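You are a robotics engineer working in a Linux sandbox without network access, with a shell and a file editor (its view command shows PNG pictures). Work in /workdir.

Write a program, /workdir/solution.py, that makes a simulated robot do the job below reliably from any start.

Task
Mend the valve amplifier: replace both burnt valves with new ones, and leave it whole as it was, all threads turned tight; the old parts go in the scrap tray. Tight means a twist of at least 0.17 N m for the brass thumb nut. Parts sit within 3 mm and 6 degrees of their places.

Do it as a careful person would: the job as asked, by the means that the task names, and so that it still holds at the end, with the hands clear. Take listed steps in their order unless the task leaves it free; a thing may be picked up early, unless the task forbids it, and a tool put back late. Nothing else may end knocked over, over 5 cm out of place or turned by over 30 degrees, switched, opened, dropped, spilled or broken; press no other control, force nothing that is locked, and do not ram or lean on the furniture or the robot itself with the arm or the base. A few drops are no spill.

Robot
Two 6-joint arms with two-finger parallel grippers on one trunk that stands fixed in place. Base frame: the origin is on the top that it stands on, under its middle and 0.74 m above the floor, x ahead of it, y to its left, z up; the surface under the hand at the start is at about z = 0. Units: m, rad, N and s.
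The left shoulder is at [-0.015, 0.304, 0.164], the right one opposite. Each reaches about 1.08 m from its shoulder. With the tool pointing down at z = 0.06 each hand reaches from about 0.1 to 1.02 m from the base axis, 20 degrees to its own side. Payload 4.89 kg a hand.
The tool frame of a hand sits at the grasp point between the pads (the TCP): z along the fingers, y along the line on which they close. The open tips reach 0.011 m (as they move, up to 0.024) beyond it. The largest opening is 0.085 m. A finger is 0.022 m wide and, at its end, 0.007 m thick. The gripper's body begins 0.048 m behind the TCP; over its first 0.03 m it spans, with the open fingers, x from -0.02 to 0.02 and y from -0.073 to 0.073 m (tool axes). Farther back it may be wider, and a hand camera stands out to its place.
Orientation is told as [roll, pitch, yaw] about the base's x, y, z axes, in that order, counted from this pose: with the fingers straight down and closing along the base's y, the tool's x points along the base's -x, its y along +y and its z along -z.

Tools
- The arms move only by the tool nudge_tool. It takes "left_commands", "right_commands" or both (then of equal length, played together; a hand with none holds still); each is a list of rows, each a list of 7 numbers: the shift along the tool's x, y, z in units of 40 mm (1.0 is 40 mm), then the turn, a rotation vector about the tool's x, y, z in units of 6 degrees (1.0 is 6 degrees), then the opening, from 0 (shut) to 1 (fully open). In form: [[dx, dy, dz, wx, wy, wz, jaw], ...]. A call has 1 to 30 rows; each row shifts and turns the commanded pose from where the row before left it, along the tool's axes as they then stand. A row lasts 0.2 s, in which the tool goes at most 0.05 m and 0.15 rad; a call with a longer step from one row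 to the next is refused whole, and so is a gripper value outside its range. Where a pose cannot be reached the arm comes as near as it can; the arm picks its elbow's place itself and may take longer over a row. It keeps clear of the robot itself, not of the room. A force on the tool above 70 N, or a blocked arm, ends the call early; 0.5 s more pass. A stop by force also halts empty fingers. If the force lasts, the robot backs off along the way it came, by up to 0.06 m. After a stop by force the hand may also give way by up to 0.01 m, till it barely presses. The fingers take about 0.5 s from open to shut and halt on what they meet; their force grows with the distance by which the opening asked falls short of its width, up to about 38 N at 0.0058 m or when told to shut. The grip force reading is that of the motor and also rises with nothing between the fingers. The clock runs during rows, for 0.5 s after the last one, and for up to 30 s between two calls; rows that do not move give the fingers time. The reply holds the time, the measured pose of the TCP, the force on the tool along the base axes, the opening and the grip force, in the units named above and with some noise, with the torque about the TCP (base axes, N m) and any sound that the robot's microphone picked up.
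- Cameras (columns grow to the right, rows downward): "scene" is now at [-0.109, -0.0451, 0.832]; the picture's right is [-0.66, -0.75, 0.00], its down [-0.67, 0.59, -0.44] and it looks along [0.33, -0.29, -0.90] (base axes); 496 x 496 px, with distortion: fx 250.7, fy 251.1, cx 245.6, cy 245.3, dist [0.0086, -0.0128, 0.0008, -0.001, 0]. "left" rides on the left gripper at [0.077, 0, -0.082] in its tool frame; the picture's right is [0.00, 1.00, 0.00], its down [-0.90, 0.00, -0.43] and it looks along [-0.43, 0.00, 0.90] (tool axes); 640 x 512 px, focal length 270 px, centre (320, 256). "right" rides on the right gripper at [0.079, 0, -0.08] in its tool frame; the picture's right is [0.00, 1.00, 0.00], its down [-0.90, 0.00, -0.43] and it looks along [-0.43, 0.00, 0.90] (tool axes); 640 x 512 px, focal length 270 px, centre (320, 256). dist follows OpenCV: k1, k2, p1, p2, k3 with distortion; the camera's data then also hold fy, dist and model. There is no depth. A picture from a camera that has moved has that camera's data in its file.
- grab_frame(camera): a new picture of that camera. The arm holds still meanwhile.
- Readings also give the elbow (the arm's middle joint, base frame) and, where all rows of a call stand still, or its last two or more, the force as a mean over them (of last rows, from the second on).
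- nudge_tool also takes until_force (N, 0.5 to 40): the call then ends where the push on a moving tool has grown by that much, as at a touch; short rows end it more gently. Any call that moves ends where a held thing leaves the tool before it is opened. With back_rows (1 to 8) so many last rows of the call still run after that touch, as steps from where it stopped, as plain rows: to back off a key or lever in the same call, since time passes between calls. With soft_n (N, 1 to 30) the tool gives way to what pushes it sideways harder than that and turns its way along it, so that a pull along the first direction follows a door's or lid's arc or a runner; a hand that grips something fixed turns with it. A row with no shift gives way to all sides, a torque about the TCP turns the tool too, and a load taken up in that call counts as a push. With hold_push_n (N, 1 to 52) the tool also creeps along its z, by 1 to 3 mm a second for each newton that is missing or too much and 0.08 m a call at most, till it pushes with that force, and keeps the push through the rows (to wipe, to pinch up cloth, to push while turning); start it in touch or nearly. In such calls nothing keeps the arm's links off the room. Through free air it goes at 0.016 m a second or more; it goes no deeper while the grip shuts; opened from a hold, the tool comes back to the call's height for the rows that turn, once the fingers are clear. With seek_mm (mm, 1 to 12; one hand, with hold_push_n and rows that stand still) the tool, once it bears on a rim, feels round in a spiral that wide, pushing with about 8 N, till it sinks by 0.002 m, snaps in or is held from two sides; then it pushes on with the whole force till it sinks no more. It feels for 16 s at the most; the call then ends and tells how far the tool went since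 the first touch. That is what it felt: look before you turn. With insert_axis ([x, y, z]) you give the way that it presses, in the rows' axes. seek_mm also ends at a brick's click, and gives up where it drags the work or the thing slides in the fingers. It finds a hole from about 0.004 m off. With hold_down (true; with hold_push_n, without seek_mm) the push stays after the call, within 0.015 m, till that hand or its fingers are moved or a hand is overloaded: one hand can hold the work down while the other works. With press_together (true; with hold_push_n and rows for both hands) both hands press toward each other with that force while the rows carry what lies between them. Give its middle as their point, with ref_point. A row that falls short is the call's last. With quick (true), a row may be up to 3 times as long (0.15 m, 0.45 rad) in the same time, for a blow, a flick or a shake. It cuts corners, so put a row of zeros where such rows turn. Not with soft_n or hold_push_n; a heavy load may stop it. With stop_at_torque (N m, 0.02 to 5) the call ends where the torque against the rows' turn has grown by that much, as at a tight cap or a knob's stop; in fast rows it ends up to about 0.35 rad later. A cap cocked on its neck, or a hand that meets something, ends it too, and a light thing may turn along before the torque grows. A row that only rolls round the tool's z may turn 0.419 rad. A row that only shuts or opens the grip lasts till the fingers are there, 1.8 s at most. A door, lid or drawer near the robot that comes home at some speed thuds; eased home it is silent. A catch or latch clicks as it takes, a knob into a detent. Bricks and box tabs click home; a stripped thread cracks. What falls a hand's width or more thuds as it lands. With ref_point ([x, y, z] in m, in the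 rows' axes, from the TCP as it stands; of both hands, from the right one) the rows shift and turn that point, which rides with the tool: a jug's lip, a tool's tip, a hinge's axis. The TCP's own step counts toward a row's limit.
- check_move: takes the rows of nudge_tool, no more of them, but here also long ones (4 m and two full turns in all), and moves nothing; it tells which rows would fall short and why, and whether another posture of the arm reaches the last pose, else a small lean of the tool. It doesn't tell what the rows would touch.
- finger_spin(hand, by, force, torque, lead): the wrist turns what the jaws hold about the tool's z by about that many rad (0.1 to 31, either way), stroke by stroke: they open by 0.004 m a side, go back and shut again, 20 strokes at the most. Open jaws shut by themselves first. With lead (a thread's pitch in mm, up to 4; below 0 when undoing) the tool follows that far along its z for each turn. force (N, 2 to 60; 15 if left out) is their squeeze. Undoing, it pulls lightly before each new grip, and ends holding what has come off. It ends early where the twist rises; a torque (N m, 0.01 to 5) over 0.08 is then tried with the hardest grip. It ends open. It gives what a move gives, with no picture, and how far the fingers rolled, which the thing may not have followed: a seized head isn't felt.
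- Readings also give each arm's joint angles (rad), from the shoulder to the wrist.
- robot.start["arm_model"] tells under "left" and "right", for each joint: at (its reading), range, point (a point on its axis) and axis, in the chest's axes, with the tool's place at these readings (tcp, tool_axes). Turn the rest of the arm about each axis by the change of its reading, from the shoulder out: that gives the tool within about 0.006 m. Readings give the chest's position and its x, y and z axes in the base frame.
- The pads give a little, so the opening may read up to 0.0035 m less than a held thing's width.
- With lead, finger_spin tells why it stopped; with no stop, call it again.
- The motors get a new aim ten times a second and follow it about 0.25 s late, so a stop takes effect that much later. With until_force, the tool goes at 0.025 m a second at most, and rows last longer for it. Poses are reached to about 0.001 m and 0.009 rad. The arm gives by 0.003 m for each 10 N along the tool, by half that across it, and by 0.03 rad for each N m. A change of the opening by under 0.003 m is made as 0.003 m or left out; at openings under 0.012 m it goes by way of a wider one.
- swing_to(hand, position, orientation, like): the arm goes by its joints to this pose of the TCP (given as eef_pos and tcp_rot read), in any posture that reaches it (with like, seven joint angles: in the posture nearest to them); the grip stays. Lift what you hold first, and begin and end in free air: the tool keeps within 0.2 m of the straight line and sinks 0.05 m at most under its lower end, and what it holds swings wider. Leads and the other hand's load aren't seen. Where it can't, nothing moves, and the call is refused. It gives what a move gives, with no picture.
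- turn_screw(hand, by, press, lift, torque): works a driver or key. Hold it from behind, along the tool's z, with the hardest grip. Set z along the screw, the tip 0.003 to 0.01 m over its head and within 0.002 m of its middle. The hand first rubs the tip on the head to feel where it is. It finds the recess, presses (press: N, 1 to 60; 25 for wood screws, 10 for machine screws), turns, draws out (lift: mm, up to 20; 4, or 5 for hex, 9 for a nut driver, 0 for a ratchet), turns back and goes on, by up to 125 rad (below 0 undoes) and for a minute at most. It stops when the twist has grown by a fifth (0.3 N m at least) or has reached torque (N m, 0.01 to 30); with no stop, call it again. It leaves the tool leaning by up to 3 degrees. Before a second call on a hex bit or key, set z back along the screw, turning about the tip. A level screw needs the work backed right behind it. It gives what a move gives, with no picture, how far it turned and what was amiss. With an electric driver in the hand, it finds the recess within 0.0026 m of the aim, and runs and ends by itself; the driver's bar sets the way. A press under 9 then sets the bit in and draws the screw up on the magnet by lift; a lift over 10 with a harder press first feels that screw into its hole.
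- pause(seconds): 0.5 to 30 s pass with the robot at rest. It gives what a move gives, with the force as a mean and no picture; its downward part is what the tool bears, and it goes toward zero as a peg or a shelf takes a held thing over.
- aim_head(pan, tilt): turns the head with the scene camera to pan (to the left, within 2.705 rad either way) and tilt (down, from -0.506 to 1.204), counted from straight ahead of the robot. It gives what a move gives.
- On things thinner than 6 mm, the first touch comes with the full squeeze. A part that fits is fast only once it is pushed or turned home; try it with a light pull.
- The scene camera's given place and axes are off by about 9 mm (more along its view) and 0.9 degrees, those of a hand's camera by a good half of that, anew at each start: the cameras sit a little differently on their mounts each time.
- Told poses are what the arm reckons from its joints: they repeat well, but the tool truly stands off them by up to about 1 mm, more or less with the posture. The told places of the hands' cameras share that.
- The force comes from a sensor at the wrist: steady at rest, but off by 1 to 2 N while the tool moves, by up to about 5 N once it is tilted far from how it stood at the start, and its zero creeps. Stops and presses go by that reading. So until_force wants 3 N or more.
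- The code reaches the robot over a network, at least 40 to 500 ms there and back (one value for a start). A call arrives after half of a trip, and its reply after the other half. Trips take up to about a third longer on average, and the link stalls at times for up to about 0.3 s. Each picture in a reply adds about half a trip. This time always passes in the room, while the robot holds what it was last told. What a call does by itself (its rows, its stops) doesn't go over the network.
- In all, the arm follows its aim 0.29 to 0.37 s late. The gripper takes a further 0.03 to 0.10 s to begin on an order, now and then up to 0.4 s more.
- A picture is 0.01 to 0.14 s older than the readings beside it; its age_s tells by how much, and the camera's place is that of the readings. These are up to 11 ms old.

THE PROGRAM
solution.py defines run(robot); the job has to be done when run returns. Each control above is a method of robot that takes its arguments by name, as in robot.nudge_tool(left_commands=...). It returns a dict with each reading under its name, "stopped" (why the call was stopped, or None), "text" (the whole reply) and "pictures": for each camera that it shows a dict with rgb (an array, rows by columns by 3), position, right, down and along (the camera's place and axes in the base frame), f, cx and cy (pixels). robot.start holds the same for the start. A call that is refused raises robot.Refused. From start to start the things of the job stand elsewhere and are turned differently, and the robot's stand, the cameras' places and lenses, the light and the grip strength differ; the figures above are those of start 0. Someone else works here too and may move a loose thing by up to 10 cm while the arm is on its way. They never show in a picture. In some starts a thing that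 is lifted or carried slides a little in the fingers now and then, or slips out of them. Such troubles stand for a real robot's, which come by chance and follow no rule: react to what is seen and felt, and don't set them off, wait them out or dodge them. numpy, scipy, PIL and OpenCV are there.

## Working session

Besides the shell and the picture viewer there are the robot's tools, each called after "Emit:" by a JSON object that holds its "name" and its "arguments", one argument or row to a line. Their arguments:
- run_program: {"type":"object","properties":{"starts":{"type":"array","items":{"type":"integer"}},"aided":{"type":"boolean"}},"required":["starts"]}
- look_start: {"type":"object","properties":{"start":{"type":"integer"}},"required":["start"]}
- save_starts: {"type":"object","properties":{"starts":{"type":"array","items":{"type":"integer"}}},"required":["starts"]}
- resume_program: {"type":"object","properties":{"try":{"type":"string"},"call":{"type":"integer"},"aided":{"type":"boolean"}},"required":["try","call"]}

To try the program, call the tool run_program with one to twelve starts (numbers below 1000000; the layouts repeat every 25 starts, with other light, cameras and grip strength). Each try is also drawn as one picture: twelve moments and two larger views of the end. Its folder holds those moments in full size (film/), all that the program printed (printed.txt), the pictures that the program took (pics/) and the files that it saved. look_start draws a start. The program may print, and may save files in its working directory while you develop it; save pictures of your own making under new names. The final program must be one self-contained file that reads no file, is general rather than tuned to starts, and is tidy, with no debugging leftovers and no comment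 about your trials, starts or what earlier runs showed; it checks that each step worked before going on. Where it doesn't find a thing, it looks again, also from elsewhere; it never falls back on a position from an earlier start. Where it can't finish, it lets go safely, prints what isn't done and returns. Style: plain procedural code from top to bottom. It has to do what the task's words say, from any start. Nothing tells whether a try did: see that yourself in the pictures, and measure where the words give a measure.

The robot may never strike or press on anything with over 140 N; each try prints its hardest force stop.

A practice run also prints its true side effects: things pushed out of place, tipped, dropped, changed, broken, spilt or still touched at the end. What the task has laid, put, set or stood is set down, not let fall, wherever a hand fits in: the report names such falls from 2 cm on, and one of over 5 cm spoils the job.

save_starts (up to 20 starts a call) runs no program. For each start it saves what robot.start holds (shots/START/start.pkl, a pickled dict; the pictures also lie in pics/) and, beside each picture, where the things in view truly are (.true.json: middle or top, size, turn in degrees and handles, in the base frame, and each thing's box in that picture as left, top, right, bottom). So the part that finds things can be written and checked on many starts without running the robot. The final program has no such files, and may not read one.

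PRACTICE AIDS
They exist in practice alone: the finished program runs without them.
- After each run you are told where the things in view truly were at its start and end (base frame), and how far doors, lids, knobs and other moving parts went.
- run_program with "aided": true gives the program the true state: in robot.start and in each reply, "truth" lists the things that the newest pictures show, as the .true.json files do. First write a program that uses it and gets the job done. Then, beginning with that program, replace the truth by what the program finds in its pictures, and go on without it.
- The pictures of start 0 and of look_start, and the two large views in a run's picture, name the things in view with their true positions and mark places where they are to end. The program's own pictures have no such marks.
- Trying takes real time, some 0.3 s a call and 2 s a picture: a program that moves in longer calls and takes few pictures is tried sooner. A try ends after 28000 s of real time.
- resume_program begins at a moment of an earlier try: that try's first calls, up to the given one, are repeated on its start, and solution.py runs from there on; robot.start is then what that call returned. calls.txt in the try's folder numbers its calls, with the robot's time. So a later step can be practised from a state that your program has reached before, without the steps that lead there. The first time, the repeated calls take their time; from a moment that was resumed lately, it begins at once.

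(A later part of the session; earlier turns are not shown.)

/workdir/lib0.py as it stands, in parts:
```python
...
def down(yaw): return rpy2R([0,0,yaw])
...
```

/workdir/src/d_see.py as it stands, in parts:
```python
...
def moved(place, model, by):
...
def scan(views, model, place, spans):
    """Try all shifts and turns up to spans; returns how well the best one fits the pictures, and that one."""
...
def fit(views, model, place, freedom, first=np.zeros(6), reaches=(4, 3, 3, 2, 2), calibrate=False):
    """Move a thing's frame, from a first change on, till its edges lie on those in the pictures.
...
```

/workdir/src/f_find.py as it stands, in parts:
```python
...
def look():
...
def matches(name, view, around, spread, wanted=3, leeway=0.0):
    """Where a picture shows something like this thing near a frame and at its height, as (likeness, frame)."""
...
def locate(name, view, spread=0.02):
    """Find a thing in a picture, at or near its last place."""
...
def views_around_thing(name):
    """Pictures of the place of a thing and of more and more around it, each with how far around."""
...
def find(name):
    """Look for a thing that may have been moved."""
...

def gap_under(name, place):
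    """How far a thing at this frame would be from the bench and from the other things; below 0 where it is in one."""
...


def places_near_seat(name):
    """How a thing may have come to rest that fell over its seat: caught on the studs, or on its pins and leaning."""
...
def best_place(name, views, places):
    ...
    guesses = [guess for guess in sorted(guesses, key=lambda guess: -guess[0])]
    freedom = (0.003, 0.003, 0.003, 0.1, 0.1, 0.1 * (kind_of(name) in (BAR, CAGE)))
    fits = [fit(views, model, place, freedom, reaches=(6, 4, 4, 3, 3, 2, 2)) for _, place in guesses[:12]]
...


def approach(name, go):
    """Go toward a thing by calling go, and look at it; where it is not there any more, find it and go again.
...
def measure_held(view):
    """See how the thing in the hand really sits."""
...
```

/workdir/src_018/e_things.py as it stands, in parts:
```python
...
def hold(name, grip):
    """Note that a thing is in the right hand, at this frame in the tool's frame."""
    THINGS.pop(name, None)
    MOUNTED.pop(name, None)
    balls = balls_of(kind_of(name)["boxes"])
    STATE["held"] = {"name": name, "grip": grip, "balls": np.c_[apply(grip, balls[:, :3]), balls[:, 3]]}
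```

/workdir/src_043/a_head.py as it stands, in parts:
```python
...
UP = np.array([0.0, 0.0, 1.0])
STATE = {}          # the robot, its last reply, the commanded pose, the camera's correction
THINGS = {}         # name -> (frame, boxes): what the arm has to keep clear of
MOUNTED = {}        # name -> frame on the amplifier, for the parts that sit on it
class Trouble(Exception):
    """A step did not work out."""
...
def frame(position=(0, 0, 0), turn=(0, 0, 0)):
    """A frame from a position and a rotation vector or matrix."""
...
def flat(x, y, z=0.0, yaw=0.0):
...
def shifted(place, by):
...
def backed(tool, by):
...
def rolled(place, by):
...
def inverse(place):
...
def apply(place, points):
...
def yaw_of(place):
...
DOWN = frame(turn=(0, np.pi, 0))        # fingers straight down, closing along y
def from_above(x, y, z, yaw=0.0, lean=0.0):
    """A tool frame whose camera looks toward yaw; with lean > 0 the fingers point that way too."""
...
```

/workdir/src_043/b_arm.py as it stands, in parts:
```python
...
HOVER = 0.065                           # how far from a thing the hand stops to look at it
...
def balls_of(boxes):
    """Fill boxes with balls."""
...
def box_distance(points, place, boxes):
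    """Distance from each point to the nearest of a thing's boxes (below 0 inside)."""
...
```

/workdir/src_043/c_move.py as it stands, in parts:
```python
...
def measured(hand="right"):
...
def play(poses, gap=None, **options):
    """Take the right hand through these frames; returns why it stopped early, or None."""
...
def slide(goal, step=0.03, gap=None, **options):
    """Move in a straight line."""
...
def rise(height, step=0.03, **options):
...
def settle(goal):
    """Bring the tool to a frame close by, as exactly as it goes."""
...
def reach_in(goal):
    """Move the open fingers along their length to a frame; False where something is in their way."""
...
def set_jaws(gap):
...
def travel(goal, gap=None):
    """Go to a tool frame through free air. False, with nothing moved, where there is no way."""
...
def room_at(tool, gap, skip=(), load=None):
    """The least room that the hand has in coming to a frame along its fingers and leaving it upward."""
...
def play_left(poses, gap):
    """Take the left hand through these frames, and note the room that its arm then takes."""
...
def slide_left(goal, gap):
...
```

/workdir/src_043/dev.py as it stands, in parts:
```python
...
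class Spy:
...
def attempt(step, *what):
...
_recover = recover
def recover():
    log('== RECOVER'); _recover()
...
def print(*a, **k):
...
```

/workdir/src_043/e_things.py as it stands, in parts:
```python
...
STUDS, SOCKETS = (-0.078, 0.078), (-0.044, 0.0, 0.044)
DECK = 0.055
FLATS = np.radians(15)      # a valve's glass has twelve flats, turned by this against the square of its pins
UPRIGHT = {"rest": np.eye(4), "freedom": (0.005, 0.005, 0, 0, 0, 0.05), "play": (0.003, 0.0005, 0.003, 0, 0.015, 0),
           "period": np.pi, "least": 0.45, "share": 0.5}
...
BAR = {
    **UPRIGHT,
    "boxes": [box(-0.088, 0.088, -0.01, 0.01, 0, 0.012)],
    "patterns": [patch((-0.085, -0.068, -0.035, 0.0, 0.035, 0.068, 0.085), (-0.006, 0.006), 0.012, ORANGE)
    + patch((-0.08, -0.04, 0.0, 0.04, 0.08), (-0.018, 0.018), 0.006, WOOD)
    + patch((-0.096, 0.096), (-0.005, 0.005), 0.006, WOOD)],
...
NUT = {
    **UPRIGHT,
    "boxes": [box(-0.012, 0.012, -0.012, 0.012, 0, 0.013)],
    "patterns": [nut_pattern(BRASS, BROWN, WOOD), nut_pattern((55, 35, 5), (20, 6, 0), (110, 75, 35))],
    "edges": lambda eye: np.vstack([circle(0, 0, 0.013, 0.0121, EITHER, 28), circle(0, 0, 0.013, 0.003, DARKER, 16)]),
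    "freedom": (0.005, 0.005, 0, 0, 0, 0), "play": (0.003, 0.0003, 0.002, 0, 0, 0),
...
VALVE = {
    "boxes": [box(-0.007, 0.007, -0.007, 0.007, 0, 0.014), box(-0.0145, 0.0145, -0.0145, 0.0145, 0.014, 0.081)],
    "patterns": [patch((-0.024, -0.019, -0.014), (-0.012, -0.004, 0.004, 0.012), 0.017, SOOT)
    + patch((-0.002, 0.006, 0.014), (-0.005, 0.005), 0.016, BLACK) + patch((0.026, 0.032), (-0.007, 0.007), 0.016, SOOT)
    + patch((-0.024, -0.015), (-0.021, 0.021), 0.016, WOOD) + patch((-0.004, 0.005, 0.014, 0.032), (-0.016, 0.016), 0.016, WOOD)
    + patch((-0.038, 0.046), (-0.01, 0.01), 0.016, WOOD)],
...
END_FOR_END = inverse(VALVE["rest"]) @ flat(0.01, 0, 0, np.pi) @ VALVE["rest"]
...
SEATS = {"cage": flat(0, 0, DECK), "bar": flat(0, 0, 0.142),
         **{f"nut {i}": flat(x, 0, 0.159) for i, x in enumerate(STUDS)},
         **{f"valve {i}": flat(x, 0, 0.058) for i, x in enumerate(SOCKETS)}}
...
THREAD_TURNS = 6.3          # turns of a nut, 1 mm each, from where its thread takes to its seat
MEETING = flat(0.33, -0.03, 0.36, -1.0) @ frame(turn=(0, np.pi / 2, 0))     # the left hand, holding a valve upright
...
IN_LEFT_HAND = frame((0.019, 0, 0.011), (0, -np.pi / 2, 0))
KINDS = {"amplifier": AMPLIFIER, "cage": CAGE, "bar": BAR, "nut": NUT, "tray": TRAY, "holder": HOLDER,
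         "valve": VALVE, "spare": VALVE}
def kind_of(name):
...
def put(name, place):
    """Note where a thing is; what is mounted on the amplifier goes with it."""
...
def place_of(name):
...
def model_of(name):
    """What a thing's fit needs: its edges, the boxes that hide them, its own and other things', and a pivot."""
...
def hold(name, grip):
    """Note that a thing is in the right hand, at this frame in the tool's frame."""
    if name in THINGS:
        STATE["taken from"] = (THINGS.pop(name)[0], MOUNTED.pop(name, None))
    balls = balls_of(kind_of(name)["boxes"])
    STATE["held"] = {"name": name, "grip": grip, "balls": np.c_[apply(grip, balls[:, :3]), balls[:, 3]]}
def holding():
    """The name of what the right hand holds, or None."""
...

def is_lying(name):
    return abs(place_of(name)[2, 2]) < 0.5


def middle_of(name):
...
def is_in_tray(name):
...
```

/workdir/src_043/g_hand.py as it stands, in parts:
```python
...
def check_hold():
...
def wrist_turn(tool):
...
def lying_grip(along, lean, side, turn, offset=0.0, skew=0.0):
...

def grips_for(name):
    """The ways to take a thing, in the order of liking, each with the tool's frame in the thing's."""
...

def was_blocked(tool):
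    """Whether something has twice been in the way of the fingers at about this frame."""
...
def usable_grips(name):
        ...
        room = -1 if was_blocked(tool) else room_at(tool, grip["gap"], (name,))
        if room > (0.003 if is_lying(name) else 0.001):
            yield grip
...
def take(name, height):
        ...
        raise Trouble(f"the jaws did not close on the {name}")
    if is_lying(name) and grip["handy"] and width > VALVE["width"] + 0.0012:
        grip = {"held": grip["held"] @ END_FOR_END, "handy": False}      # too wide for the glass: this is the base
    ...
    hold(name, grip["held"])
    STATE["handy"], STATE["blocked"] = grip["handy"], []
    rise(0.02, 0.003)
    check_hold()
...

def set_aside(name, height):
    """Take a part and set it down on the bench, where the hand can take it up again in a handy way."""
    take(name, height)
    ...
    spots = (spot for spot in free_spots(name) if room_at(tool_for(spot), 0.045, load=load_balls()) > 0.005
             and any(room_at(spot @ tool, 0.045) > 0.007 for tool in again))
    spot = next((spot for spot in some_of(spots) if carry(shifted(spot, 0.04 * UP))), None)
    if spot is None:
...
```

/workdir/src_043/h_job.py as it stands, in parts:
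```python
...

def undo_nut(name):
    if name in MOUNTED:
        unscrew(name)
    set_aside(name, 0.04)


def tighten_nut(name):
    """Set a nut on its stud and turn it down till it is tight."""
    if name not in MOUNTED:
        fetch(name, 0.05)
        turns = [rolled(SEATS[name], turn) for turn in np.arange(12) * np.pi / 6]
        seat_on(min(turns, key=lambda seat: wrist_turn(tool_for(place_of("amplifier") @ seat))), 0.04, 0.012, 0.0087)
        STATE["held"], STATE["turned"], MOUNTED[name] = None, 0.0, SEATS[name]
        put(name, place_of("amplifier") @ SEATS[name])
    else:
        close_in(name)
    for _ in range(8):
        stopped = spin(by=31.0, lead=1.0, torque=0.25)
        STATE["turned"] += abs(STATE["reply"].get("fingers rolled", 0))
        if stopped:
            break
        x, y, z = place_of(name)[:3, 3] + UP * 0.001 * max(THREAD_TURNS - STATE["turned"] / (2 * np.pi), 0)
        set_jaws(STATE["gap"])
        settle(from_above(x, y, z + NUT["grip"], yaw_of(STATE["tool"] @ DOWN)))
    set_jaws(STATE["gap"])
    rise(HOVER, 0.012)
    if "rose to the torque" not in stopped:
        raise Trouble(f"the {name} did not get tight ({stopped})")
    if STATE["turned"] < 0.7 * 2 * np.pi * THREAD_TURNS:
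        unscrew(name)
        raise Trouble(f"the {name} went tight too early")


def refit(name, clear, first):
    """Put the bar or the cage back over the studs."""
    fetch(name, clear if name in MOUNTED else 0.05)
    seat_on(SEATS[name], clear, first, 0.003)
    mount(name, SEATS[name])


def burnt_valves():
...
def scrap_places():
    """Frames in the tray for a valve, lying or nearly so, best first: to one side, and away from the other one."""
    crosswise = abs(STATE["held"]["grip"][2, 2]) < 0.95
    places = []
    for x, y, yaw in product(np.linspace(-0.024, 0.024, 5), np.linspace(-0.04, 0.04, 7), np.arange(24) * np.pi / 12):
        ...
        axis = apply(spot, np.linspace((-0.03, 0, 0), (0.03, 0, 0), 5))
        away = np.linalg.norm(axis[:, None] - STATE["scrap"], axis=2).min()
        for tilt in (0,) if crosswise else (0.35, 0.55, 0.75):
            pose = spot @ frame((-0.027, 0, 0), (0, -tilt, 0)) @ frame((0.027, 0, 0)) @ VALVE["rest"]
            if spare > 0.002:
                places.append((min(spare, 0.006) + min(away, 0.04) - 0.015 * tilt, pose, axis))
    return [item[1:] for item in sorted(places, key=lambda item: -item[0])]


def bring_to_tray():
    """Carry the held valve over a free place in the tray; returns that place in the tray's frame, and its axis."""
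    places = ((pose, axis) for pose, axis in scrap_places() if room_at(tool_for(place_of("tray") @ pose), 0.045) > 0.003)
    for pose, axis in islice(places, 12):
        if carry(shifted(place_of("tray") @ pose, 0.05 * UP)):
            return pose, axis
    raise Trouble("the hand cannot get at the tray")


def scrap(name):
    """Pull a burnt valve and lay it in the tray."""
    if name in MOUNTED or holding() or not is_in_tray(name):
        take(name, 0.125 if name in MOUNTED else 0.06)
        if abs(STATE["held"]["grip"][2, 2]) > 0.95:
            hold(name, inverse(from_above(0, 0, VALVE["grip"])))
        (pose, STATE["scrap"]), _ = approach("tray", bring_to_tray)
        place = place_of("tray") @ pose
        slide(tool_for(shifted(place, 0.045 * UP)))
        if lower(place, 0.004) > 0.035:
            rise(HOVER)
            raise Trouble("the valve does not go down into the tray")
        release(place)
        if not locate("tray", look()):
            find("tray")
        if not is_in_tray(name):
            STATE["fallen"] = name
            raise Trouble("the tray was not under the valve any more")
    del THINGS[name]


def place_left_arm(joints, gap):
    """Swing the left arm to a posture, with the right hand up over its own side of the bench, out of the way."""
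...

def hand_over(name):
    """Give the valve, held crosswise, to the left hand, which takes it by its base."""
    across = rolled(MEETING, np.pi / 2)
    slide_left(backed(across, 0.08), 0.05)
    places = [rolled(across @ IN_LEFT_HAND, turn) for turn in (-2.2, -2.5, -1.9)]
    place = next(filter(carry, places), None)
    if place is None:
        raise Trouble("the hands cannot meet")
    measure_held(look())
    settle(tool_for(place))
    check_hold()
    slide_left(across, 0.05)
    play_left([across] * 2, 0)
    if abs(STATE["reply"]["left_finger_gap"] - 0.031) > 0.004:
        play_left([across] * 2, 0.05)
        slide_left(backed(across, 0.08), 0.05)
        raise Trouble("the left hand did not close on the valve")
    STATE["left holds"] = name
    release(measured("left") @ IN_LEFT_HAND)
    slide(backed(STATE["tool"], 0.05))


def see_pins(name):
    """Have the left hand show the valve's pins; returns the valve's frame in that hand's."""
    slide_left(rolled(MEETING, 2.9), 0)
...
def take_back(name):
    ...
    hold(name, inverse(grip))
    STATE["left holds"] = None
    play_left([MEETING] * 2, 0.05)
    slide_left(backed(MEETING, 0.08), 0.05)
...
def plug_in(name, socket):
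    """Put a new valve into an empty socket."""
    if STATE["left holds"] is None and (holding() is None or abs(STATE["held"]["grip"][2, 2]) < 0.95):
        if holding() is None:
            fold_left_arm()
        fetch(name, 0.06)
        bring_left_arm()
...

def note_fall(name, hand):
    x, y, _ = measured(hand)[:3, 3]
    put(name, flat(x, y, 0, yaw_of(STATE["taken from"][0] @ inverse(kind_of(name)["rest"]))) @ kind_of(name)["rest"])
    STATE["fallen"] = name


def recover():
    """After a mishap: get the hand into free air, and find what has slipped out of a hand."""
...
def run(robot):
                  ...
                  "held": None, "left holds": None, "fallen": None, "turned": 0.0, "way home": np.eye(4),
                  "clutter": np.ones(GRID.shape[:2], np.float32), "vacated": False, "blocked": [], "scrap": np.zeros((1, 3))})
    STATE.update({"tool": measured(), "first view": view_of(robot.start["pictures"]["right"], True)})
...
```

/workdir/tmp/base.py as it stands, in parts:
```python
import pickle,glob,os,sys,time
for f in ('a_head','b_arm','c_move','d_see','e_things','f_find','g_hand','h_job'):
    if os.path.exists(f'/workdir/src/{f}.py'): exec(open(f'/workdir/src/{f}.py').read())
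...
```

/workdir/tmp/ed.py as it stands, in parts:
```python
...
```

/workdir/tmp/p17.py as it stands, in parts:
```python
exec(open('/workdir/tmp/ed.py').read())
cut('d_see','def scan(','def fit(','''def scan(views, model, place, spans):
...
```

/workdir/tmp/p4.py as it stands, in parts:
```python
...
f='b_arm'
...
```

```bash
cd /workdir && sed -i 's/0.1 \* (kind_of(name) in (BAR, CAGE))/0.1 * (name in ("bar", "cage"))/' src/f_find.py && for r in 035_start29 036_start29 037_start29 038_start29 039_start29 040_start29 041_start29 029_start30; do OMP_NUM_THREADS=1 python3 tmp/t60.py $r > tmp/o_$r.txt 2>&1 & done; wait; cat tmp/o_0*.txt; rm tmp/o_0*.txt; nproc
```

```text
029_start30 nut 1 [0.3, -0.563, 0.102] 180
0 22 9
   flat 1.0 0.97 [ 49.7  49.5 -94.2] 9 gap -0.013
   flat 0.93 0.94 [ 0.4  0.7 -1.9] 6 gap -0.001
   flat 0.51 0.44 [ 45.5  39.8 -72.6] 11 gap 0.008
   flat 0.48 0.35 [  4.1 -11.    4.1] 3 gap 0.005
14 s
035_start29 valve 0 [0.202, -0.143, 0.111] 0
232 18 15
   seat 0.87 0.63 [-1.5  0.2  1.4] 0 gap 0.013
   seat 0.68 0.56 [-0.6 -2.2  0.8] 5 gap 0.009
   seat 0.65 0.51 [-1.1 -1.9 -6.4] 6 gap 0.008
   seat 0.63 0.49 [ -0.7   0.  -15.1] 5 gap 0.003
   flat 0.42 0.43 [ 134.8 -147.     6. ] 83 gap 0.0
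   flat 0.29 0.33 [ 134.5 -145.2    2.5] 91 gap -0.005
   flat 0.29 0.27 [-14.5   6.2 -46.5] 89 gap -0.003
   flat 0.28 0.2 [-12.1   9.3   8. ] 86 gap -0.003
28 s
036_start29 valve 0 [0.206, -0.141, 0.11] 2
232 18 15
   seat 0.84 0.62 [-1.2 -0.8  0.6] 2 gap 0.013
   seat 0.73 0.55 [0.7 2.1 0.9] 8 gap 0.011
   seat 0.62 0.58 [-3.8  1.4 -4.2] 7 gap 0.011
   seat 0.56 0.56 [-0.6 -8.3  0.5] 15 gap 0.003
   flat 0.4 0.23 [130.2  30.7   5.3] 91 gap 0.008
   flat 0.3 0.26 [ 127.9 -109.2    4.1] 93 gap -0.005
   flat 0.27 0.2 [ 133.5 -146.1    6.3] 94 gap -0.005
   flat 0.2 0.18 [ -36.6 -133.6  -45.1] 91 gap -0.003
31 s
037_start29 valve 0 [0.213, -0.151, 0.111] 18
464 22 14
   seat 0.86 0.77 [ -2.4 -21.3   0.6] 32 gap -0.023
   seat 0.75 0.7 [ -3.  -13.5  -0.4] 15 gap -0.012
   seat 0.67 0.61 [ -8.8 -38.8  -8. ] 16 gap -0.027
   seat 0.41 0.45 [ -4.  -49.1 -15.5] 17 gap -0.015
   flat 0.44 0.27 [ 146.4 -145.6    4.5] 94 gap 0.002
   flat 0.3 0.29 [ 124.7 -137.     5.5] 91 gap -0.002
   flat 0.32 0.26 [128.4  24.9   5.5] 101 gap 0.006
   flat 0.29 0.21 [106.   19.8   3.2] 98 gap -0.009
34 s
038_start29 valve 0 [0.208, -0.152, 0.111] 12
464 16 18
   seat 0.88 0.66 [-1.1 -0.6  1.5] 12 gap -0.002
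   seat 0.78 0.73 [  1.  -13.3   1.3] 19 gap -0.014
   seat 0.72 0.66 [ -6.3 -12.2   2.2] 18 gap -0.012
   seat 0.5 0.37 [ -3.6 -17.9 -12.3] 38 gap -0.022
   flat 0.43 0.35 [ 134.6 -148.8  -74.1] 92 gap -0.018
   flat 0.38 0.33 [ 140.2 -144.9    6.6] 87 gap 0.005
   flat 0.28 0.3 [129.5 -97.1   4.1] 98 gap -0.008
   flat 0.12 0.08 [-123.1  106.3  -74.6] 96 gap 0.007
34 s
039_start29 spare 0 [0.204, -0.144, 0.111] 1
232 10 18
   seat 0.77 0.68 [-1.1 -0.4  0. ] 1 gap 0.011
   seat 0.67 0.63 [-0.8 -4.8  2. ] 13 gap 0.001
   seat 0.63 0.58 [ -2.    0.1 -15.6] 7 gap 0.002
   seat 0.59 0.58 [ -2.4  -1.4 -13.1] 12 gap 0.005
   flat 0.34 0.31 [-27.7 130.9 -80.3] 91 gap -0.01
   flat 0.26 0.3 [-52.4 132.3 -73.7] 96 gap -0.007
   flat 0.25 0.15 [126.9 149.5   8.3] 100 gap 0.014
   flat 0.06 0.03 [-43.6 104.2 -94.4] 92 gap -0.012
32 s
040_start29 spare 0 [0.237, -0.135, 0.099] 53
232 18 17
   seat 0.68 0.63 [-14.   -2.5  -6.2] 20 gap 0.001
   seat 0.73 0.53 [-1.7 -0.1 -4.2] 59 gap -0.003
   seat 0.64 0.55 [-6.1 -4.   6. ] 31 gap 0.016
   seat 0.59 0.54 [-10.1  -0.3  13.8] 18 gap 0.016
   flat 0.46 0.37 [ 6.6 -1.   6.4] 88 gap -0.008
   flat 0.41 0.3 [-5.  -1.8 16.7] 97 gap -0.001
   flat 0.37 0.21 [101.6  26.5  13.9] 94 gap 0.007
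   flat 0.29 0.16 [103.  127.3 -26.6] 93 gap 0.008
31 s
041_start29 bar [0.09, -0.155, 0.006] 0
5 7 14
   seat 0.47 0.46 [104.  -26.5 141.2] 2 gap -0.003
   seat 0.43 0.42 [108.1 -34.2 153.1] 4 gap -0.008
   flat 0.99 0.83 [-0.7 -0.2  0.2] 4 gap -0.001
   flat 0.65 0.51 [-0.9 34.   0.3] 3 gap -0.001
   flat 0.34 0.34 [126.9 -26.4 149.3] 3 gap -0.009
19 s
2
```

```bash
cd /workdir && cat > tmp/t61.py <<'E'
exec(open('/workdir/tmp/t60.py').read().split("if __name__")[0])
r=sys.argv[1]; name,vs=case(r); model=model_of(name); ims=[]
ps=[]
for place in places_near_seat(name):
    level = {**model, "pivot": inverse(place) @ flat(*apply(place, model["pivot"][:3, 3]))}
    score, change = scan(vs, level, place, (0.014, 0.014, 0, 0, 0, 0)); p=moved(place, level, change)
    if gap_under(name,p)>-.008: ps.append((score,p))
ps.sort(key=lambda x:-x[0]); res=[]
for s,p in ps[:30]:
    q,sh=fit(vs,model,p,(0.003,0.003,0.003,.1,.1,0),reaches=(6,4,4,3,3,2,2)); n=len(STATE['dev'][1]); res.append((s,sh,scan(vs,model,q,np.zeros(6))[0],n,q))
for s,sh,sc,n,q in res: print(round(s,2),round(sh,2),round(sc,2),n,apply(inverse(place_of('amplifier'))@q,(0,0,.0405)).round(3),round(np.degrees(np.arccos(q[2,2]))),round(gap_under(name,q),3))
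E
OMP_NUM_THREADS=1 python3 tmp/t61.py 040_start29 > tmp/o1.txt & OMP_NUM_THREADS=1 python3 tmp/t61.py 037_start29 > tmp/o2.txt; wait; paste tmp/o1.txt tmp/o2.txt
```

```text
0.59 0.68 0.63 278 [-0.046  0.02   0.093] 20 0.001	0.57 0.75 0.57 236 [-0.031  0.008  0.112] 12 -0.004
0.57 0.65 0.58 278 [-0.044  0.025  0.108] 22 0.017	0.57 0.92 0.71 267 [-0.033  0.007  0.112] 18 -0.004
0.56 0.64 0.58 276 [-0.045  0.019  0.099] 16 0.007	0.53 0.92 0.71 265 [-0.033  0.008  0.111] 18 -0.004
0.54 0.63 0.55 235 [-0.045  0.021  0.11 ] 9 0.016	0.5 0.62 0.6 203 [-0.029  0.003  0.112] 15 -0.004
0.53 0.64 0.55 266 [-0.044  0.028  0.105] 31 0.016	0.5 0.91 0.71 265 [-0.033  0.008  0.111] 18 -0.004
0.52 0.56 0.56 276 [-0.047  0.021  0.099] 22 0.008	0.46 0.64 0.61 199 [-0.029  0.002  0.111] 17 -0.004
0.51 0.74 0.53 252 [-0.048  0.033  0.096] 58 -0.002	0.45 0.72 0.65 213 [-0.028  0.007  0.11 ] 7 -0.004
0.51 0.61 0.55 266 [-0.044  0.028  0.103] 31 0.014	0.45 0.72 0.58 223 [-0.028  0.009  0.111] 7 -0.004
0.51 0.59 0.54 276 [-0.048  0.024  0.113] 18 0.016	0.44 0.64 0.59 213 [-0.03   0.002  0.112] 19 -0.004
0.5 0.52 0.57 276 [-0.04   0.023  0.114] 20 0.01	0.44 0.78 0.59 222 [-0.029  0.01   0.112] 8 -0.004
0.49 0.73 0.53 252 [-0.048  0.033  0.095] 59 -0.003	0.41 0.91 0.71 265 [-0.033  0.008  0.111] 18 -0.004
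0.49 0.75 0.53 252 [-0.048  0.033  0.098] 55 -0.0	0.41 0.42 0.44 272 [-0.04  -0.01   0.112] 15 0.008
0.49 0.64 0.5 258 [-0.045  0.032  0.099] 49 0.004	0.41 0.56 0.41 225 [-0.034  0.012  0.11 ] 22 -0.003
0.49 0.43 0.46 188 [-0.045  0.004  0.112] 11 0.013	0.4 0.54 0.42 263 [-0.034  0.002  0.111] 20 -0.002
0.48 0.51 0.55 238 [-0.042  0.022  0.109] 17 0.011	0.39 0.44 0.39 274 [-0.038  0.005  0.094] 23 0.001
0.47 0.43 0.5 243 [-0.045  0.008  0.099] 11 0.006	0.39 0.47 0.48 234 [-0.039  0.002  0.113] 11 0.007
0.47 0.68 0.55 230 [-0.049  0.032  0.086] 69 -0.005	0.38 0.48 0.48 242 [-0.039  0.002  0.104] 10 0.008
0.47 0.48 0.48 266 [-0.039  0.028  0.111] 33 0.013	0.36 0.38 0.34 262 [-0.053  0.001  0.1  ] 25 -0.004
0.47 0.43 0.42 218 [-0.055  0.006  0.099] 14 -0.002	0.36 0.36 0.38 272 [-0.04  -0.019  0.116] 21 0.009
0.46 0.78 0.58 258 [-0.046  0.032  0.099] 46 0.005	0.35 0.35 0.36 260 [-0.031 -0.021  0.111] 22 0.003
0.46 0.5 0.45 232 [-0.055  0.005  0.106] 12 -0.001	0.35 0.36 0.35 265 [-0.052  0.     0.106] 25 -0.003
0.46 0.45 0.49 224 [-0.044  0.012  0.097] 13 0.005	0.35 0.35 0.36 271 [-0.053  0.004  0.101] 15 -0.001
0.46 0.47 0.49 274 [-0.048  0.02   0.109] 10 0.014	0.34 0.38 0.34 262 [-0.051  0.005  0.095] 23 -0.003
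0.45 0.6 0.44 260 [-0.049  0.029  0.106] 34 0.016	0.34 0.42 0.34 276 [-0.047 -0.003  0.096] 24 0.005
0.45 0.75 0.53 252 [-0.048  0.033  0.097] 56 -0.001	0.34 0.4 0.37 258 [-0.037 -0.     0.097] 25 0.006
0.45 0.47 0.45 236 [-0.048  0.012  0.096] 4 0.003	0.33 0.39 0.35 278 [-0.053  0.001  0.112] 14 0.0
0.45 0.75 0.54 252 [-0.047  0.033  0.097] 56 -0.001	0.33 0.34 0.31 276 [-0.037 -0.015  0.099] 23 0.007
0.45 0.42 0.43 272 [-0.038  0.004  0.108] 23 0.0	0.32 0.39 0.3 274 [-0.043  0.007  0.097] 13 0.005
0.44 0.44 0.46 258 [-0.039  0.031  0.103] 48 0.009	0.31 0.37 0.3 259 [-0.067  0.01   0.1  ] 21 -0.007
0.44 0.76 0.53 252 [-0.048  0.033  0.098] 56 -0.001	0.31 0.31 0.25 226 [-0.045  0.004  0.088] 40 -0.003
```

```bash
cd /workdir && cat > tmp/p18.py <<'E'
exec(open('/workdir/tmp/ed.py').read())
cut('f_find','def gap_under','def approach','''def gap_around(name, place):
    """How far a thing at this frame would be from the bench or the nearest other thing; below 0 where it is in one."""
    balls = balls_of(kind_of(name)["boxes"])
    centres = apply(place, balls[:, :3])
    spans = [box_distance(centres, *thing) for thing in model_of(name)["others"]]
    return np.min(np.array([centres[:, 2], *spans]) - balls[:, 3])


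def places_over_seat(name):
    """How a thing may rest that has fallen over its seat: caught on the studs, or on its pins, upright or leaning."""
    seats = [place_of("amplifier") @ seat for part, seat in SEATS.items() if kind_of(part) is kind_of(name)]
    seats = [seat for seat in seats if np.linalg.norm(seat[:2, 3] - middle_of(name)[:2]) < 0.04]
    if kind_of(name) is not VALVE:
        return [shifted(seat, UP * z) for seat in seats for z in (0, 0.006, 0.012, 0.02, 0.029)]
    return [seat @ flat(0, 0, z + 0.006 * np.sin(tilt), yaw) @ frame(turn=(0, tilt, 0))
            for seat, z, tilt in product(seats, (0, 0.0125), np.arange(0, 1.6, 0.2))
            for yaw in np.linspace(0, 2 * np.pi, int(24 * np.sin(tilt)) + 2)[1:]]


def places_lying_about(name, views, spread):
    """Where these pictures show something like a thing, lying on the bench or on another thing."""
    kind = kind_of(name)
    places = [place for level, view in product(LEVELS, views)
              for _, place in matches(name, view, flat(*middle_of(name)[:2], level) @ kind["rest"], spread, 2, 0.15)
              if gap_around(name, place) < 0.008]
    return places + [place @ END_FOR_END for place in places if kind is VALVE]


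def best_place(name, views, places):
    """The frame near one of these in which a thing fits all the pictures best, level if that will do, and the share."""
    kind, model, guesses = kind_of(name), model_of(name), []
    for place in places:
        sliding = {**model, "pivot": inverse(place) @ flat(*place[:3, 3])}
        score, change = scan(views, sliding, place, (0.014, 0.014, 0, 0, 0, 0))
        guesses.append((score, moved(place, sliding, change)))
    guesses = (place for _, place in sorted(guesses, key=lambda guess: -guess[0]) if gap_around(name, place) > -0.012)
    freedom = (0.003, 0.003, 0.003, 0.1, 0.1, kind["freedom"][5])
    fits = [fit(views, model, place, freedom, reaches=(6, 4, 4, 3, 3, 2, 2)) for place in islice(guesses, 30)]
    place, share = max((item for item in fits if gap_around(name, item[0]) > -0.012), key=lambda item: item[1], default=(np.eye(4), 0))
    ground = place @ inverse(kind["rest"])
    level = min(LEVELS, key=lambda level: abs(level - ground[2, 3]))
    even = fit(views, model, flat(*ground[:2, 3], level, yaw_of(ground)) @ kind["rest"], kind["freedom"])
    return even if even[1] > share - 0.1 else (place, share)


def find_fallen(name):
    """Look for a thing that has slipped out, from three sides at a time. On the amplifier, it counts as mounted."""
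    views = []
    for view, spread in views_around_thing(name):
        locate("amplifier", view)
        views.append(view)
        if len(views) % 3 == 0:
            place, share = best_place(name, views[-3:], places_over_seat(name) + places_lying_about(name, views[-3:], spread))
            if share > kind_of(name)["share"] + 0.1:
                put(name, place)
                if middle_of(name)[2] > 0.05:
                    MOUNTED[name] = inverse(place_of("amplifier")) @ place
                return
    raise Trouble(f"the {name} has fallen and is not to be found")


''')
sub('e_things','''DECK = 0.055
''','''DECK = 0.055
LEVELS = (0, 0.004, 0.022, DECK, 0.095, 0.105, 0.142, 0.159)       # the tops that a part can lie on
''')
sub('e_things','''    if name in THINGS:
        STATE["taken from"] = (THINGS.pop(name)[0], MOUNTED.pop(name, None))
''','''    THINGS.pop(name, None)
    MOUNTED.pop(name, None)
''')
sub('e_things','''def is_lying(name):
    return abs(place_of(name)[2, 2]) < 0.5
''','''def is_seated(name):
    return name in MOUNTED and np.array_equal(MOUNTED[name], SEATS.get(name))


def is_crosswise():
    """Whether the held valve lies across the fingers, rather than along them."""
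    return abs(STATE["held"]["grip"][2, 2]) < 0.95
''')
cut('g_hand','def grips_for','def was_blocked','''def lying_grips():
    handy = handy_valve_grips((0, 0.0035, -0.0035), (0.058, 0.052, 0.064))
    return handy + [lying_grip(along, lean, side, turn, 0, skew) for skew, side, along, lean, turn in
                    product((0, 0.4, -0.4, 0.7, -0.7), (0, 0.22, -0.22), (0.042, 0.058, 0.022),
                            (0, -0.3, 0.3, -0.55, 0.55, -0.8, 0.8), (0, np.pi))]


def standing_grips(name):
    kind, seated = kind_of(name), is_seated(name)
    turns = np.arange(6) * np.pi / 6 if kind is NUT or kind is VALVE else [0]
    turns = (-FLATS, FLATS) if kind is VALVE and seated else turns
    tools = {turn + half: place_of(name) @ standing_grip(name, turn + half)["tool"] for turn in turns for half in (0, np.pi)}
    turns = sorted(tools, key=lambda turn: wrist_turn(tools[turn]) - 500 * min(room_at(tools[turn], 0.045, (name,)), 0.008))
    leans = (0,) if seated or kind is VALVE else (0, 0.3, -0.3, 0.55, -0.55, 0.75, -0.75)
    places = (0, 0.03, -0.03, 0.06, -0.06) if kind is BAR and not seated else (0,)
    grips = [standing_grip(name, turn, lean, along) for lean, along, turn in product(leans, places, turns)]
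    return sorted(grips, key=lambda grip: not grip["handy"])


def grips_for(name):
    """The ways to take a thing, in the order of liking, each with the tool's frame in the thing's."""
    upright = place_of(name)[2, 2]
    return (lying_grips() if kind_of(name) is VALVE and upright < 0.9 else []) + (standing_grips(name) if upright > 0.5 else [])


''')
sub('g_hand','(0.003 if is_lying(name) else 0.001)','(0.003 if place_of(name)[2, 2] < 0.5 else 0.001)')
sub('g_hand','''    if is_lying(name) and grip["handy"] and width''','''    if kind_of(name) is VALVE and grip["handy"] and abs(grip["held"][2, 2]) < 0.95 and width''')
sub('g_hand','''    STATE["handy"], STATE["blocked"] = grip["handy"], []
''','''    STATE["handy"], STATE["pins known"], STATE["blocked"] = grip["handy"], False, []
''')
sub('g_hand','''def set_aside(name, height):
    """Take a part and set it down on the bench, where the hand can take it up again in a handy way."""''','''def set_aside(name, height, needs=()):
    """Take a part and set it down on the bench, where the hand has room to take it up again in a handy way.

    needs are further frames for the tool, in the part's frame, at which the hand has to have room.
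    """''')
sub('g_hand','''             and any(room_at(spot @ tool, 0.045) > 0.007 for tool in again))''','''             and any(room_at(spot @ tool, 0.045) > 0.007 for tool in again)
             and all(room_at(spot @ tool, 0.045) > 0.002 for tool in needs))''')
cut('h_job','def undo_nut','def refit','''def undo_nut(name):
    if is_seated(name):
        unscrew(name)
    set_aside(name, 0.04)


def turn_over(name):
    """Turn the held nut over on the bench by two quarter turns, with a new grip while it stands on its rim."""
    def tipping(height):
        return [from_above(0, 0, height, 0, lean) @ frame((-0.003, 0, -0.022)) for lean in np.linspace(-0.55, 1.02, 16)]

    set_aside(name, 0.04, tipping(0.0125)[::5])
    place = place_of(name)
    if not travel(backed(place @ tipping(0.0065)[0], HOVER)) or not reach_in(place @ tipping(0.0065)[0]):
        raise Trouble(f"the hand cannot get at the {name}")
    for on_rim in (False, True):
        if on_rim:
            play([place @ tool for tool in tipping(0.0135)[::-1] + tipping(0.0125)[:1]])
        set_jaws(0)
        play([place @ tool for tool in tipping(0.022)])
        rise(-0.014, 0.001, until_force=3)
        set_jaws(NUT["width"] + 0.008)
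    set_jaws(NUT["width"] + 0.016)
    slide(backed(STATE["tool"], HOVER), 0.012)
    STATE["fallen"] = name


def tighten_nut(name):
    """Set a nut on its stud and turn it down till it is tight. One that turns without end is upside down."""
    if is_seated(name):
        close_in(name)
    else:
        fetch(name, 0.05)
        turns = [rolled(SEATS[name], turn) for turn in np.arange(12) * np.pi / 6]
        seat_on(min(turns, key=lambda seat: wrist_turn(tool_for(place_of("amplifier") @ seat))), 0.04, 0.012, 0.0087)
        STATE["held"], STATE["turned"], MOUNTED[name] = None, 0.0, SEATS[name]
        put(name, place_of("amplifier") @ SEATS[name])
    for _ in range(6):
        stopped = spin(by=31.0, lead=1.0, torque=0.25)
        STATE["turned"] += abs(STATE["reply"].get("fingers rolled", 0))
        if stopped:
            break
        x, y, z = place_of(name)[:3, 3] + UP * 0.001 * max(THREAD_TURNS - STATE["turned"] / (2 * np.pi), 0)
        set_jaws(STATE["gap"])
        settle(from_above(x, y, z + NUT["grip"], yaw_of(STATE["tool"] @ DOWN)))
    set_jaws(STATE["gap"])
    rise(HOVER, 0.012)
    if not stopped:
        unscrew(name)
        turn_over(name)
    if "rose to the torque" not in stopped:
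        raise Trouble(f"the {name} did not get tight ({stopped or 'it was upside down'})")
    if STATE["turned"] < 0.7 * 2 * np.pi * THREAD_TURNS:
        unscrew(name)
        raise Trouble(f"the {name} went tight too early")


''')
sub('h_job','''    crosswise = abs(STATE["held"]["grip"][2, 2]) < 0.95
    places = []''','''    places = []''')
sub('h_job','(0,) if crosswise else','(0,) if is_crosswise() else')
sub('h_job','''0.015 * tilt, pose, axis))
    return [item[1:] for item in sorted(places, key=lambda item: -item[0])]''','''0.015 * tilt, pose))
    return [pose for _, pose in sorted(places, key=lambda item: -item[0])]''')
cut('h_job','def bring_to_tray','def place_left_arm','''def bring_to_tray():
    """Carry the held valve over a free place in the tray; returns that place in the tray's frame."""
    places = (pose for pose in scrap_places() if room_at(tool_for(place_of("tray") @ pose), 0.045) > 0.003)
    for pose in islice(places, 12):
        if carry(shifted(place_of("tray") @ pose, 0.05 * UP)):
            return pose
    raise Trouble("the hand cannot get at the tray")


def scrap(name):
    """Pull a burnt valve and lay it in the tray."""
    if holding() or not is_in_tray(name):
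        take(name, 0.125 if name in MOUNTED else 0.06)
        if not is_crosswise():
            hold(name, inverse(from_above(0, 0, VALVE["grip"])))
        pose, _ = approach("tray", bring_to_tray)
        place = place_of("tray") @ pose
        slide(tool_for(shifted(place, 0.045 * UP)))
        if lower(place, 0.004) > 0.035:
            rise(HOVER)
            raise Trouble("the valve does not go down into the tray")
        release(place)
        if not locate("tray", look()):
            find("tray")
        if not is_in_tray(name):
            STATE["fallen"] = name
            raise Trouble("the tray was not under the valve any more")
    STATE["scrap"] = apply(inverse(place_of("tray")) @ THINGS.pop(name)[0], np.linspace(0.01 * UP, 0.07 * UP, 5)) * [1, 1, 0]


''')
sub('h_job','''away = np.linalg.norm(axis[:, None] - STATE["scrap"], axis=2).min()''','''away = np.linalg.norm(axis[:, None, :2] - STATE["scrap"], axis=2).min()''')
sub('h_job','''np.linspace(0.01 * UP, 0.07 * UP, 5)) * [1, 1, 0]''','''np.linspace(0.01 * UP, 0.07 * UP, 5))[:, :2]''')
sub('h_job','"scrap": np.zeros((1, 3))','"scrap": np.zeros((1, 2))')
cut('h_job','def hand_over','def see_pins','''def hand_over(name):
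    """Give the valve to the left hand, which takes it by its base."""
    meeting, turns = (rolled(MEETING, np.pi / 2), (-2.2, -2.5, -1.9)) if is_crosswise() else (MEETING, (0, 0.3, -0.3))
    if not is_crosswise():
        hold(name, inverse(from_above(0, 0, VALVE["grip"])))
    slide_left(backed(meeting, 0.08), 0.05)
    place = next(filter(carry, [rolled(meeting @ IN_LEFT_HAND, turn) for turn in turns]), None)
    if place is None:
        raise Trouble("the hands cannot meet")
    measure_held(look())
    settle(tool_for(place))
    check_hold()
    slide_left(meeting, 0.05)
    play_left([meeting] * 2, 0)
    if abs(STATE["reply"]["left_finger_gap"] - 0.031) > 0.004:
        play_left([meeting] * 2, 0.05)
        slide_left(backed(meeting, 0.08), 0.05)
        raise Trouble("the left hand did not close on the valve")
    STATE["left holds"] = name
    release(measured("left") @ IN_LEFT_HAND)
    slide(backed(STATE["tool"], 0.05))


''')
sub('h_job','''    STATE["left holds"] = None
    play_left([MEETING] * 2, 0.05)''','''    STATE["left holds"], STATE["pins known"] = None, True
    play_left([MEETING] * 2, 0.05)''')
sub('h_job','''(holding() is None or abs(STATE["held"]["grip"][2, 2]) < 0.95):''','''not (holding() and STATE["pins known"]):''')
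sub('h_job','fetch(name, 0.06)','fetch(name, 0.125 if name in MOUNTED else 0.06)')
cut('h_job','def note_fall','def recover','''def note_fall(name, hand):
    x, y, z = measured(hand)[:3, 3]
    put(name, flat(x, y, np.clip(z - 0.1, 0, DECK)) @ kind_of(name)["rest"])
    STATE["fallen"] = name


''')
E
python3 tmp/p18.py && grep -n "is_lying\|taken from\|floor_under" src/*.py; cat > tmp/t60.py <<'E'
exec(open('/workdir/tmp/base.py').read())
def case(r):
    if os.path.exists(f'/workdir/runs/{r}/case.pkl'):
        name=L(f'/workdir/runs/{r}/case.pkl')[2]; fs=sorted(glob.glob(f'/workdir/runs/{r}/v*.pkl'))[-3:]; ns=[int(f.split('/')[-1][1:4]) for f in fs]
    else: name='nut 1'; ns=[18,19,20]
    vs=[W(r,n) for n in ns]; W(r,ns[0]); return name,vs
if __name__=='__main__':
  for r in sys.argv[1:]:
    name,vs=case(r); t0=time.time(); p0=place_of(name)
    word={'spare':'valve'}.get(name.split()[0],name.split()[0])
    T=[t for v in vs for t in v['truth'] if t['name'].endswith(word) and 'centre' in t]
    t=min(T,key=lambda t:np.linalg.norm((np.array(t['centre'])-p0[:3,3])[:2])+(abs(t['centre'][2]-.099)<.001 and t['tilt']<2))
    p,sh=best_place(name,vs,places_over_seat(name)+places_lying_about(name,vs,.13))
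    c=apply(p,(0,0,{'valve':.0405,'nut':.0065,'bar':.006,'cage':.062}[word])); print(r,name,t['centre'],t['tilt'],'->',round(sh,2),((c-t['centre'])*1e3).round(1),round(np.degrees(np.arccos(p[2,2]))),'gap',round(gap_around(name,p),3),round(time.time()-t0),'s')
E
OMP_NUM_THREADS=1 python3 tmp/t60.py 035_start29 036_start29 037_start29 038_start29 > tmp/o1.txt & OMP_NUM_THREADS=1 python3 tmp/t60.py 039_start29 040_start29 041_start29 029_start30; wait; cat tmp/o1.txt
```

```text
039_start29 spare 0 [0.204, -0.144, 0.111] 1 -> 0.77 [-1.1 -0.4  0. ] 1 gap 0.011 12 s
040_start29 spare 0 [0.237, -0.135, 0.099] 53 -> 0.78 [-2.7 -1.4  0.3] 46 gap 0.005 12 s
041_start29 bar [0.09, -0.155, 0.006] 0 -> 0.95 [-1.1 -0.3  0. ] 0 gap 0.0 6 s
029_start30 nut 1 [0.3, -0.563, 0.102] 180 -> 1.0 [ 50.7  50.3 -95.5] 0 gap -0.012 5 s
035_start29 valve 0 [0.202, -0.143, 0.111] 0 -> 0.87 [-1.5  0.2  1.4] 0 gap 0.013 13 s
036_start29 valve 0 [0.206, -0.141, 0.11] 2 -> 0.84 [-1.2 -0.8  0.6] 2 gap 0.013 12 s
037_start29 valve 0 [0.213, -0.151, 0.111] 18 -> 0.92 [-1.3 -0.2  0.9] 18 gap -0.004 14 s
038_start29 valve 0 [0.208, -0.152, 0.111] 12 -> 0.89 [-1.1 -0.6  1.2] 12 gap -0.002 14 s
```

```bash
cd /workdir && cat > tmp/p19.py <<'E'
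exec(open('/workdir/tmp/ed.py').read())
cut('f_find','def gap_around','def places_over_seat','''def gap_between(name, place, things):
    """How far a thing at this frame would be from the bench or the nearest of these things; below 0 where it is in one."""
    balls = balls_of(kind_of(name)["boxes"])
    centres = apply(place, balls[:, :3])
    return np.min(np.array([centres[:, 2], *(box_distance(centres, *thing) for thing in things)]) - balls[:, 3])


''')
sub('f_find','''              if gap_around(name, place) < 0.008]''','''              if -0.012 < gap_between(name, place, model_of(name)["others"]) < 0.008]''')
cut('f_find','    guesses = (place for _, place in sorted(guesses','    ground = place @ inverse','''    alike = [thing for thing in model["others"] if thing[1] is kind["boxes"]]
    guesses = (place for _, place in sorted(guesses, key=lambda guess: -guess[0]) if gap_between(name, place, alike) > -0.008)
    freedom = (0.003, 0.003, 0.003, 0.1, 0.1, kind["freedom"][5])
    fits = [fit(views, model, place, freedom, reaches=(6, 4, 4, 3, 3, 2, 2)) for place in islice(guesses, 30)]
    fits = [(place, share) for place, share in fits if gap_between(name, place, alike) > -0.008]
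    place, share = max(fits, key=lambda item: item[1], default=(np.eye(4), 0))
''')
sub('f_find','''[thing for thing in model["others"] if thing[1] is kind["boxes"]]''','''[thing for other, thing in THINGS.items() if other != name and KINDS.get(other.split()[0]) is kind]''')
E
python3 tmp/p19.py; sed -i "s/round(gap_around(name,p),3)/round(gap_between(name,p,model_of(name)['others']),3)/" tmp/t60.py; OMP_NUM_THREADS=1 python3 tmp/t60.py 037_start29 029_start30
cat > tmp/r5.py <<'E'
def run(robot):
    restore(Spy(robot), '/workdir/runs/029_start30/s094.pkl'); STATE['pins known']=False; STATE['scrap']=np.zeros((1,2))
    recover(); tell('nut'); take('nut 1', .05)
    turn_over('nut 1'); recover(); tell('nut')
    attempt(tighten_nut, 'nut 1')
    look(); tell('nut')
E
./build.sh src/dev.py tmp/inj.py tmp/r5.py
```

```text
037_start29 valve 0 [0.213, -0.151, 0.111] 18 -> 0.92 [-1.3 -0.2  0.9] 18 gap -0.004 14 s
029_start30 nut 1 [0.3, -0.563, 0.102] 180 -> 0.98 [-0.1  0.5 -2.3] 7 gap -0.002 5 s
2163 solution.py
```

Emit:
{"name": "resume_program", "arguments": {
  "try": "029_start30",
  "call": 94,
  "aided": true
}}

```text
start 30: the program crashed; ended at 546 s after 22 calls; force stops 0; side effects: amp nut is still touched; picture: runs/043_start30/film.png
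truly, at the start (base frame, m): valve amplifier middle [0.256, -0.613, 0.086], turned -48.0 degrees; valve cage middle [0.236, -0.631, 0.117], turned -48.0 degrees; valve middle [0.405, -0.847, 0.015], turned 169.0 degrees; valve middle [0.236, -0.631, 0.099], turned -48.0 degrees; valve middle [0.278, -0.916, 0.015], turned -116.0 degrees; brass thumb nut middle [0.184, -0.573, 0.165], turned -48.0 degrees; brass thumb nut middle [0.287, -0.69, 0.165], turned -48.0 degrees; burnt valve middle [0.206, -0.598, 0.099], turned -48.0 degrees; burnt valve middle [0.265, -0.664, 0.099], turned -48.0 degrees; scrap tray top [0.281, -0.325, 0.004], turned -83.0 degrees; amplifier leaflet middle [0.585, -0.575, 0.233], turned -90.0 degrees; scrap tray middle [0.281, -0.325, 0.016], turned -83.0 degrees; tape machine leaflet middle [0.648, 0.16, 0.218], turned -90.0 degrees; tape machine knob middle [0.421, -0.215, 0.009], turned -90.0 degrees; reel platter middle [0.361, -0.185, 0.006], turned -90.0 degrees
truly, at the end (base frame, m): valve amplifier middle [0.256, -0.613, 0.086], turned -49.0 degrees; valve cage middle [0.235, -0.631, 0.117], turned -49.0 degrees; valve middle [0.405, -0.847, 0.015], turned 169.0 degrees; valve middle [0.235, -0.631, 0.099], turned -49.0 degrees; brass thumb nut middle [0.35, -0.513, 0.007], turned -73.0 degrees; brass thumb nut middle [0.301, -0.562, 0.151], turned 24.0 degrees; burnt valve middle [0.206, -0.598, 0.099], turned -49.0 degrees; burnt valve middle [0.264, -0.664, 0.099], turned -49.0 degrees; scrap tray top [0.281, -0.325, 0.004], turned -83.0 degrees; amplifier leaflet middle [0.585, -0.575, 0.233], turned -90.0 degrees; scrap tray middle [0.281, -0.325, 0.016], turned -83.0 degrees; tape machine knob middle [0.421, -0.215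, 0.009], turned -90.0 degrees; tape machine knob middle [0.301, -0.185, 0.009], turned -90.0 degrees; reel platter middle [0.361, -0.185, 0.006], turned -90.0 degrees; roller cap middle [0.246, -0.17, 0.006], turned -90.0 degrees
   true brass thumb nut [-0.013  0.164  0.007] -24 0
   true brass thumb nut [-0.008  0.093  0.102] 74 180
Traceback (most recent call last):
  File "solution.py", line 2161, in run
    turn_over('nut 1'); recover(); tell('nut')
    ~~~~~~~~~^^^^^^^^^
  File "solution.py", line 1716, in turn_over
    set_aside(name, 0.04, tipping(0.0125)[::5])
    ~~~~~~~~~^^^^^^^^^^^^^^^^^^^^^^^^^^^^^^^^^^
  File "solution.py", line 1466, in set_aside
    raise Trouble(f"there is no room to set the {name} down")
<run_path>.Trouble: there is no room to set the nut 1 down
```

```bash
cd /workdir && cat > tmp/t62.py <<'E'
exec(open('/workdir/tmp/base.py').read())
def load(p):
    d=L(p); THINGS.clear(); MOUNTED.clear(); THINGS.update(d['THINGS']); MOUNTED.update(d['MOUNTED']); STATE.update(d['STATE']); STATE.update(d['maps'])
for p in sys.argv[1:]:
    load(p); THINGS.pop('nut 1',None); MOUNTED.pop('nut 1',None)
    sp=free_spots('nut 1')[::8]; leans=(-.75,-.55,-.4,0,.8,.9,1.02,1.15)
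    R=np.array([[room_at(s@from_above(0,0,.0125,0,l)@frame((-.003,0,-.022)),.045) for l in leans] for s in sp])
    print(p,len(sp),(R>.002).sum(0),R.max(0).round(3),'pairs',[int(((R[:,a]>.002)&(R[:,b]>.002)).sum()) for a,b in ((0,4),(1,6),(2,7))])
E
python3 tmp/t62.py runs/029_start30/s094.pkl runs/029_start29/s381.pkl
```

```text
runs/029_start30/s094.pkl 368 [ 35  56  81 111   7   0   0   0] [ 0.024  0.03   0.037  0.043  0.014  0.001 -0.016 -0.035] pairs [1, 0, 0]
runs/029_start29/s381.pkl 365 [ 43  66  97 124  18   0   0   0] [ 0.043  0.043  0.043  0.043  0.015  0.001 -0.016 -0.035] pairs [2, 0, 0]
```

```bash
cd /workdir && sed -i 's/leans=(-.75,-.55,-.4,0,.8,.9,1.02,1.15)/leans=(.7,.55,.4,0,-.87,-.95,-1.02,-1.17)/; s/frame((-.003,0/frame((.003,0/' tmp/t62.py && python3 tmp/t62.py runs/029_start30/s094.pkl runs/029_start29/s381.pkl runs/028_start25/$(ls runs/028_start25 | grep '^s' | tail -2 | head -1) runs/028_start34/$(ls runs/028_start34 | grep '^s' | tail -2| head -1) runs/029_start38/$(ls runs/029_start38 | grep '^s' | tail -2| head -1)
```

```text
runs/029_start30/s094.pkl 368 [ 15  45  65 123  28  15   5   0] [ 0.013  0.023  0.03   0.042  0.018  0.012  0.008 -0.001] pairs [1, 0, 0]
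runs/029_start29/s381.pkl 365 [ 19  48  69 116  33  25  12   4] [0.025 0.04  0.043 0.043 0.043 0.04  0.033 0.017] pairs [1, 0, 1]
runs/028_start25/s488.pkl 354 [ 1 25 40 74 21 18  6  1] [0.004 0.02  0.03  0.039 0.016 0.015 0.015 0.004] pairs [0, 0, 0]
runs/028_start34/s447.pkl 371 [ 25  63  82 133  47  37  28  16] [0.025 0.043 0.043 0.043 0.043 0.04  0.033 0.018] pairs [0, 2, 0]
runs/029_start38/s495.pkl 341 [15 51 64 94 18 13  7  1] [0.015 0.028 0.03  0.043 0.022 0.021 0.021 0.006] pairs [0, 1, 0]
```

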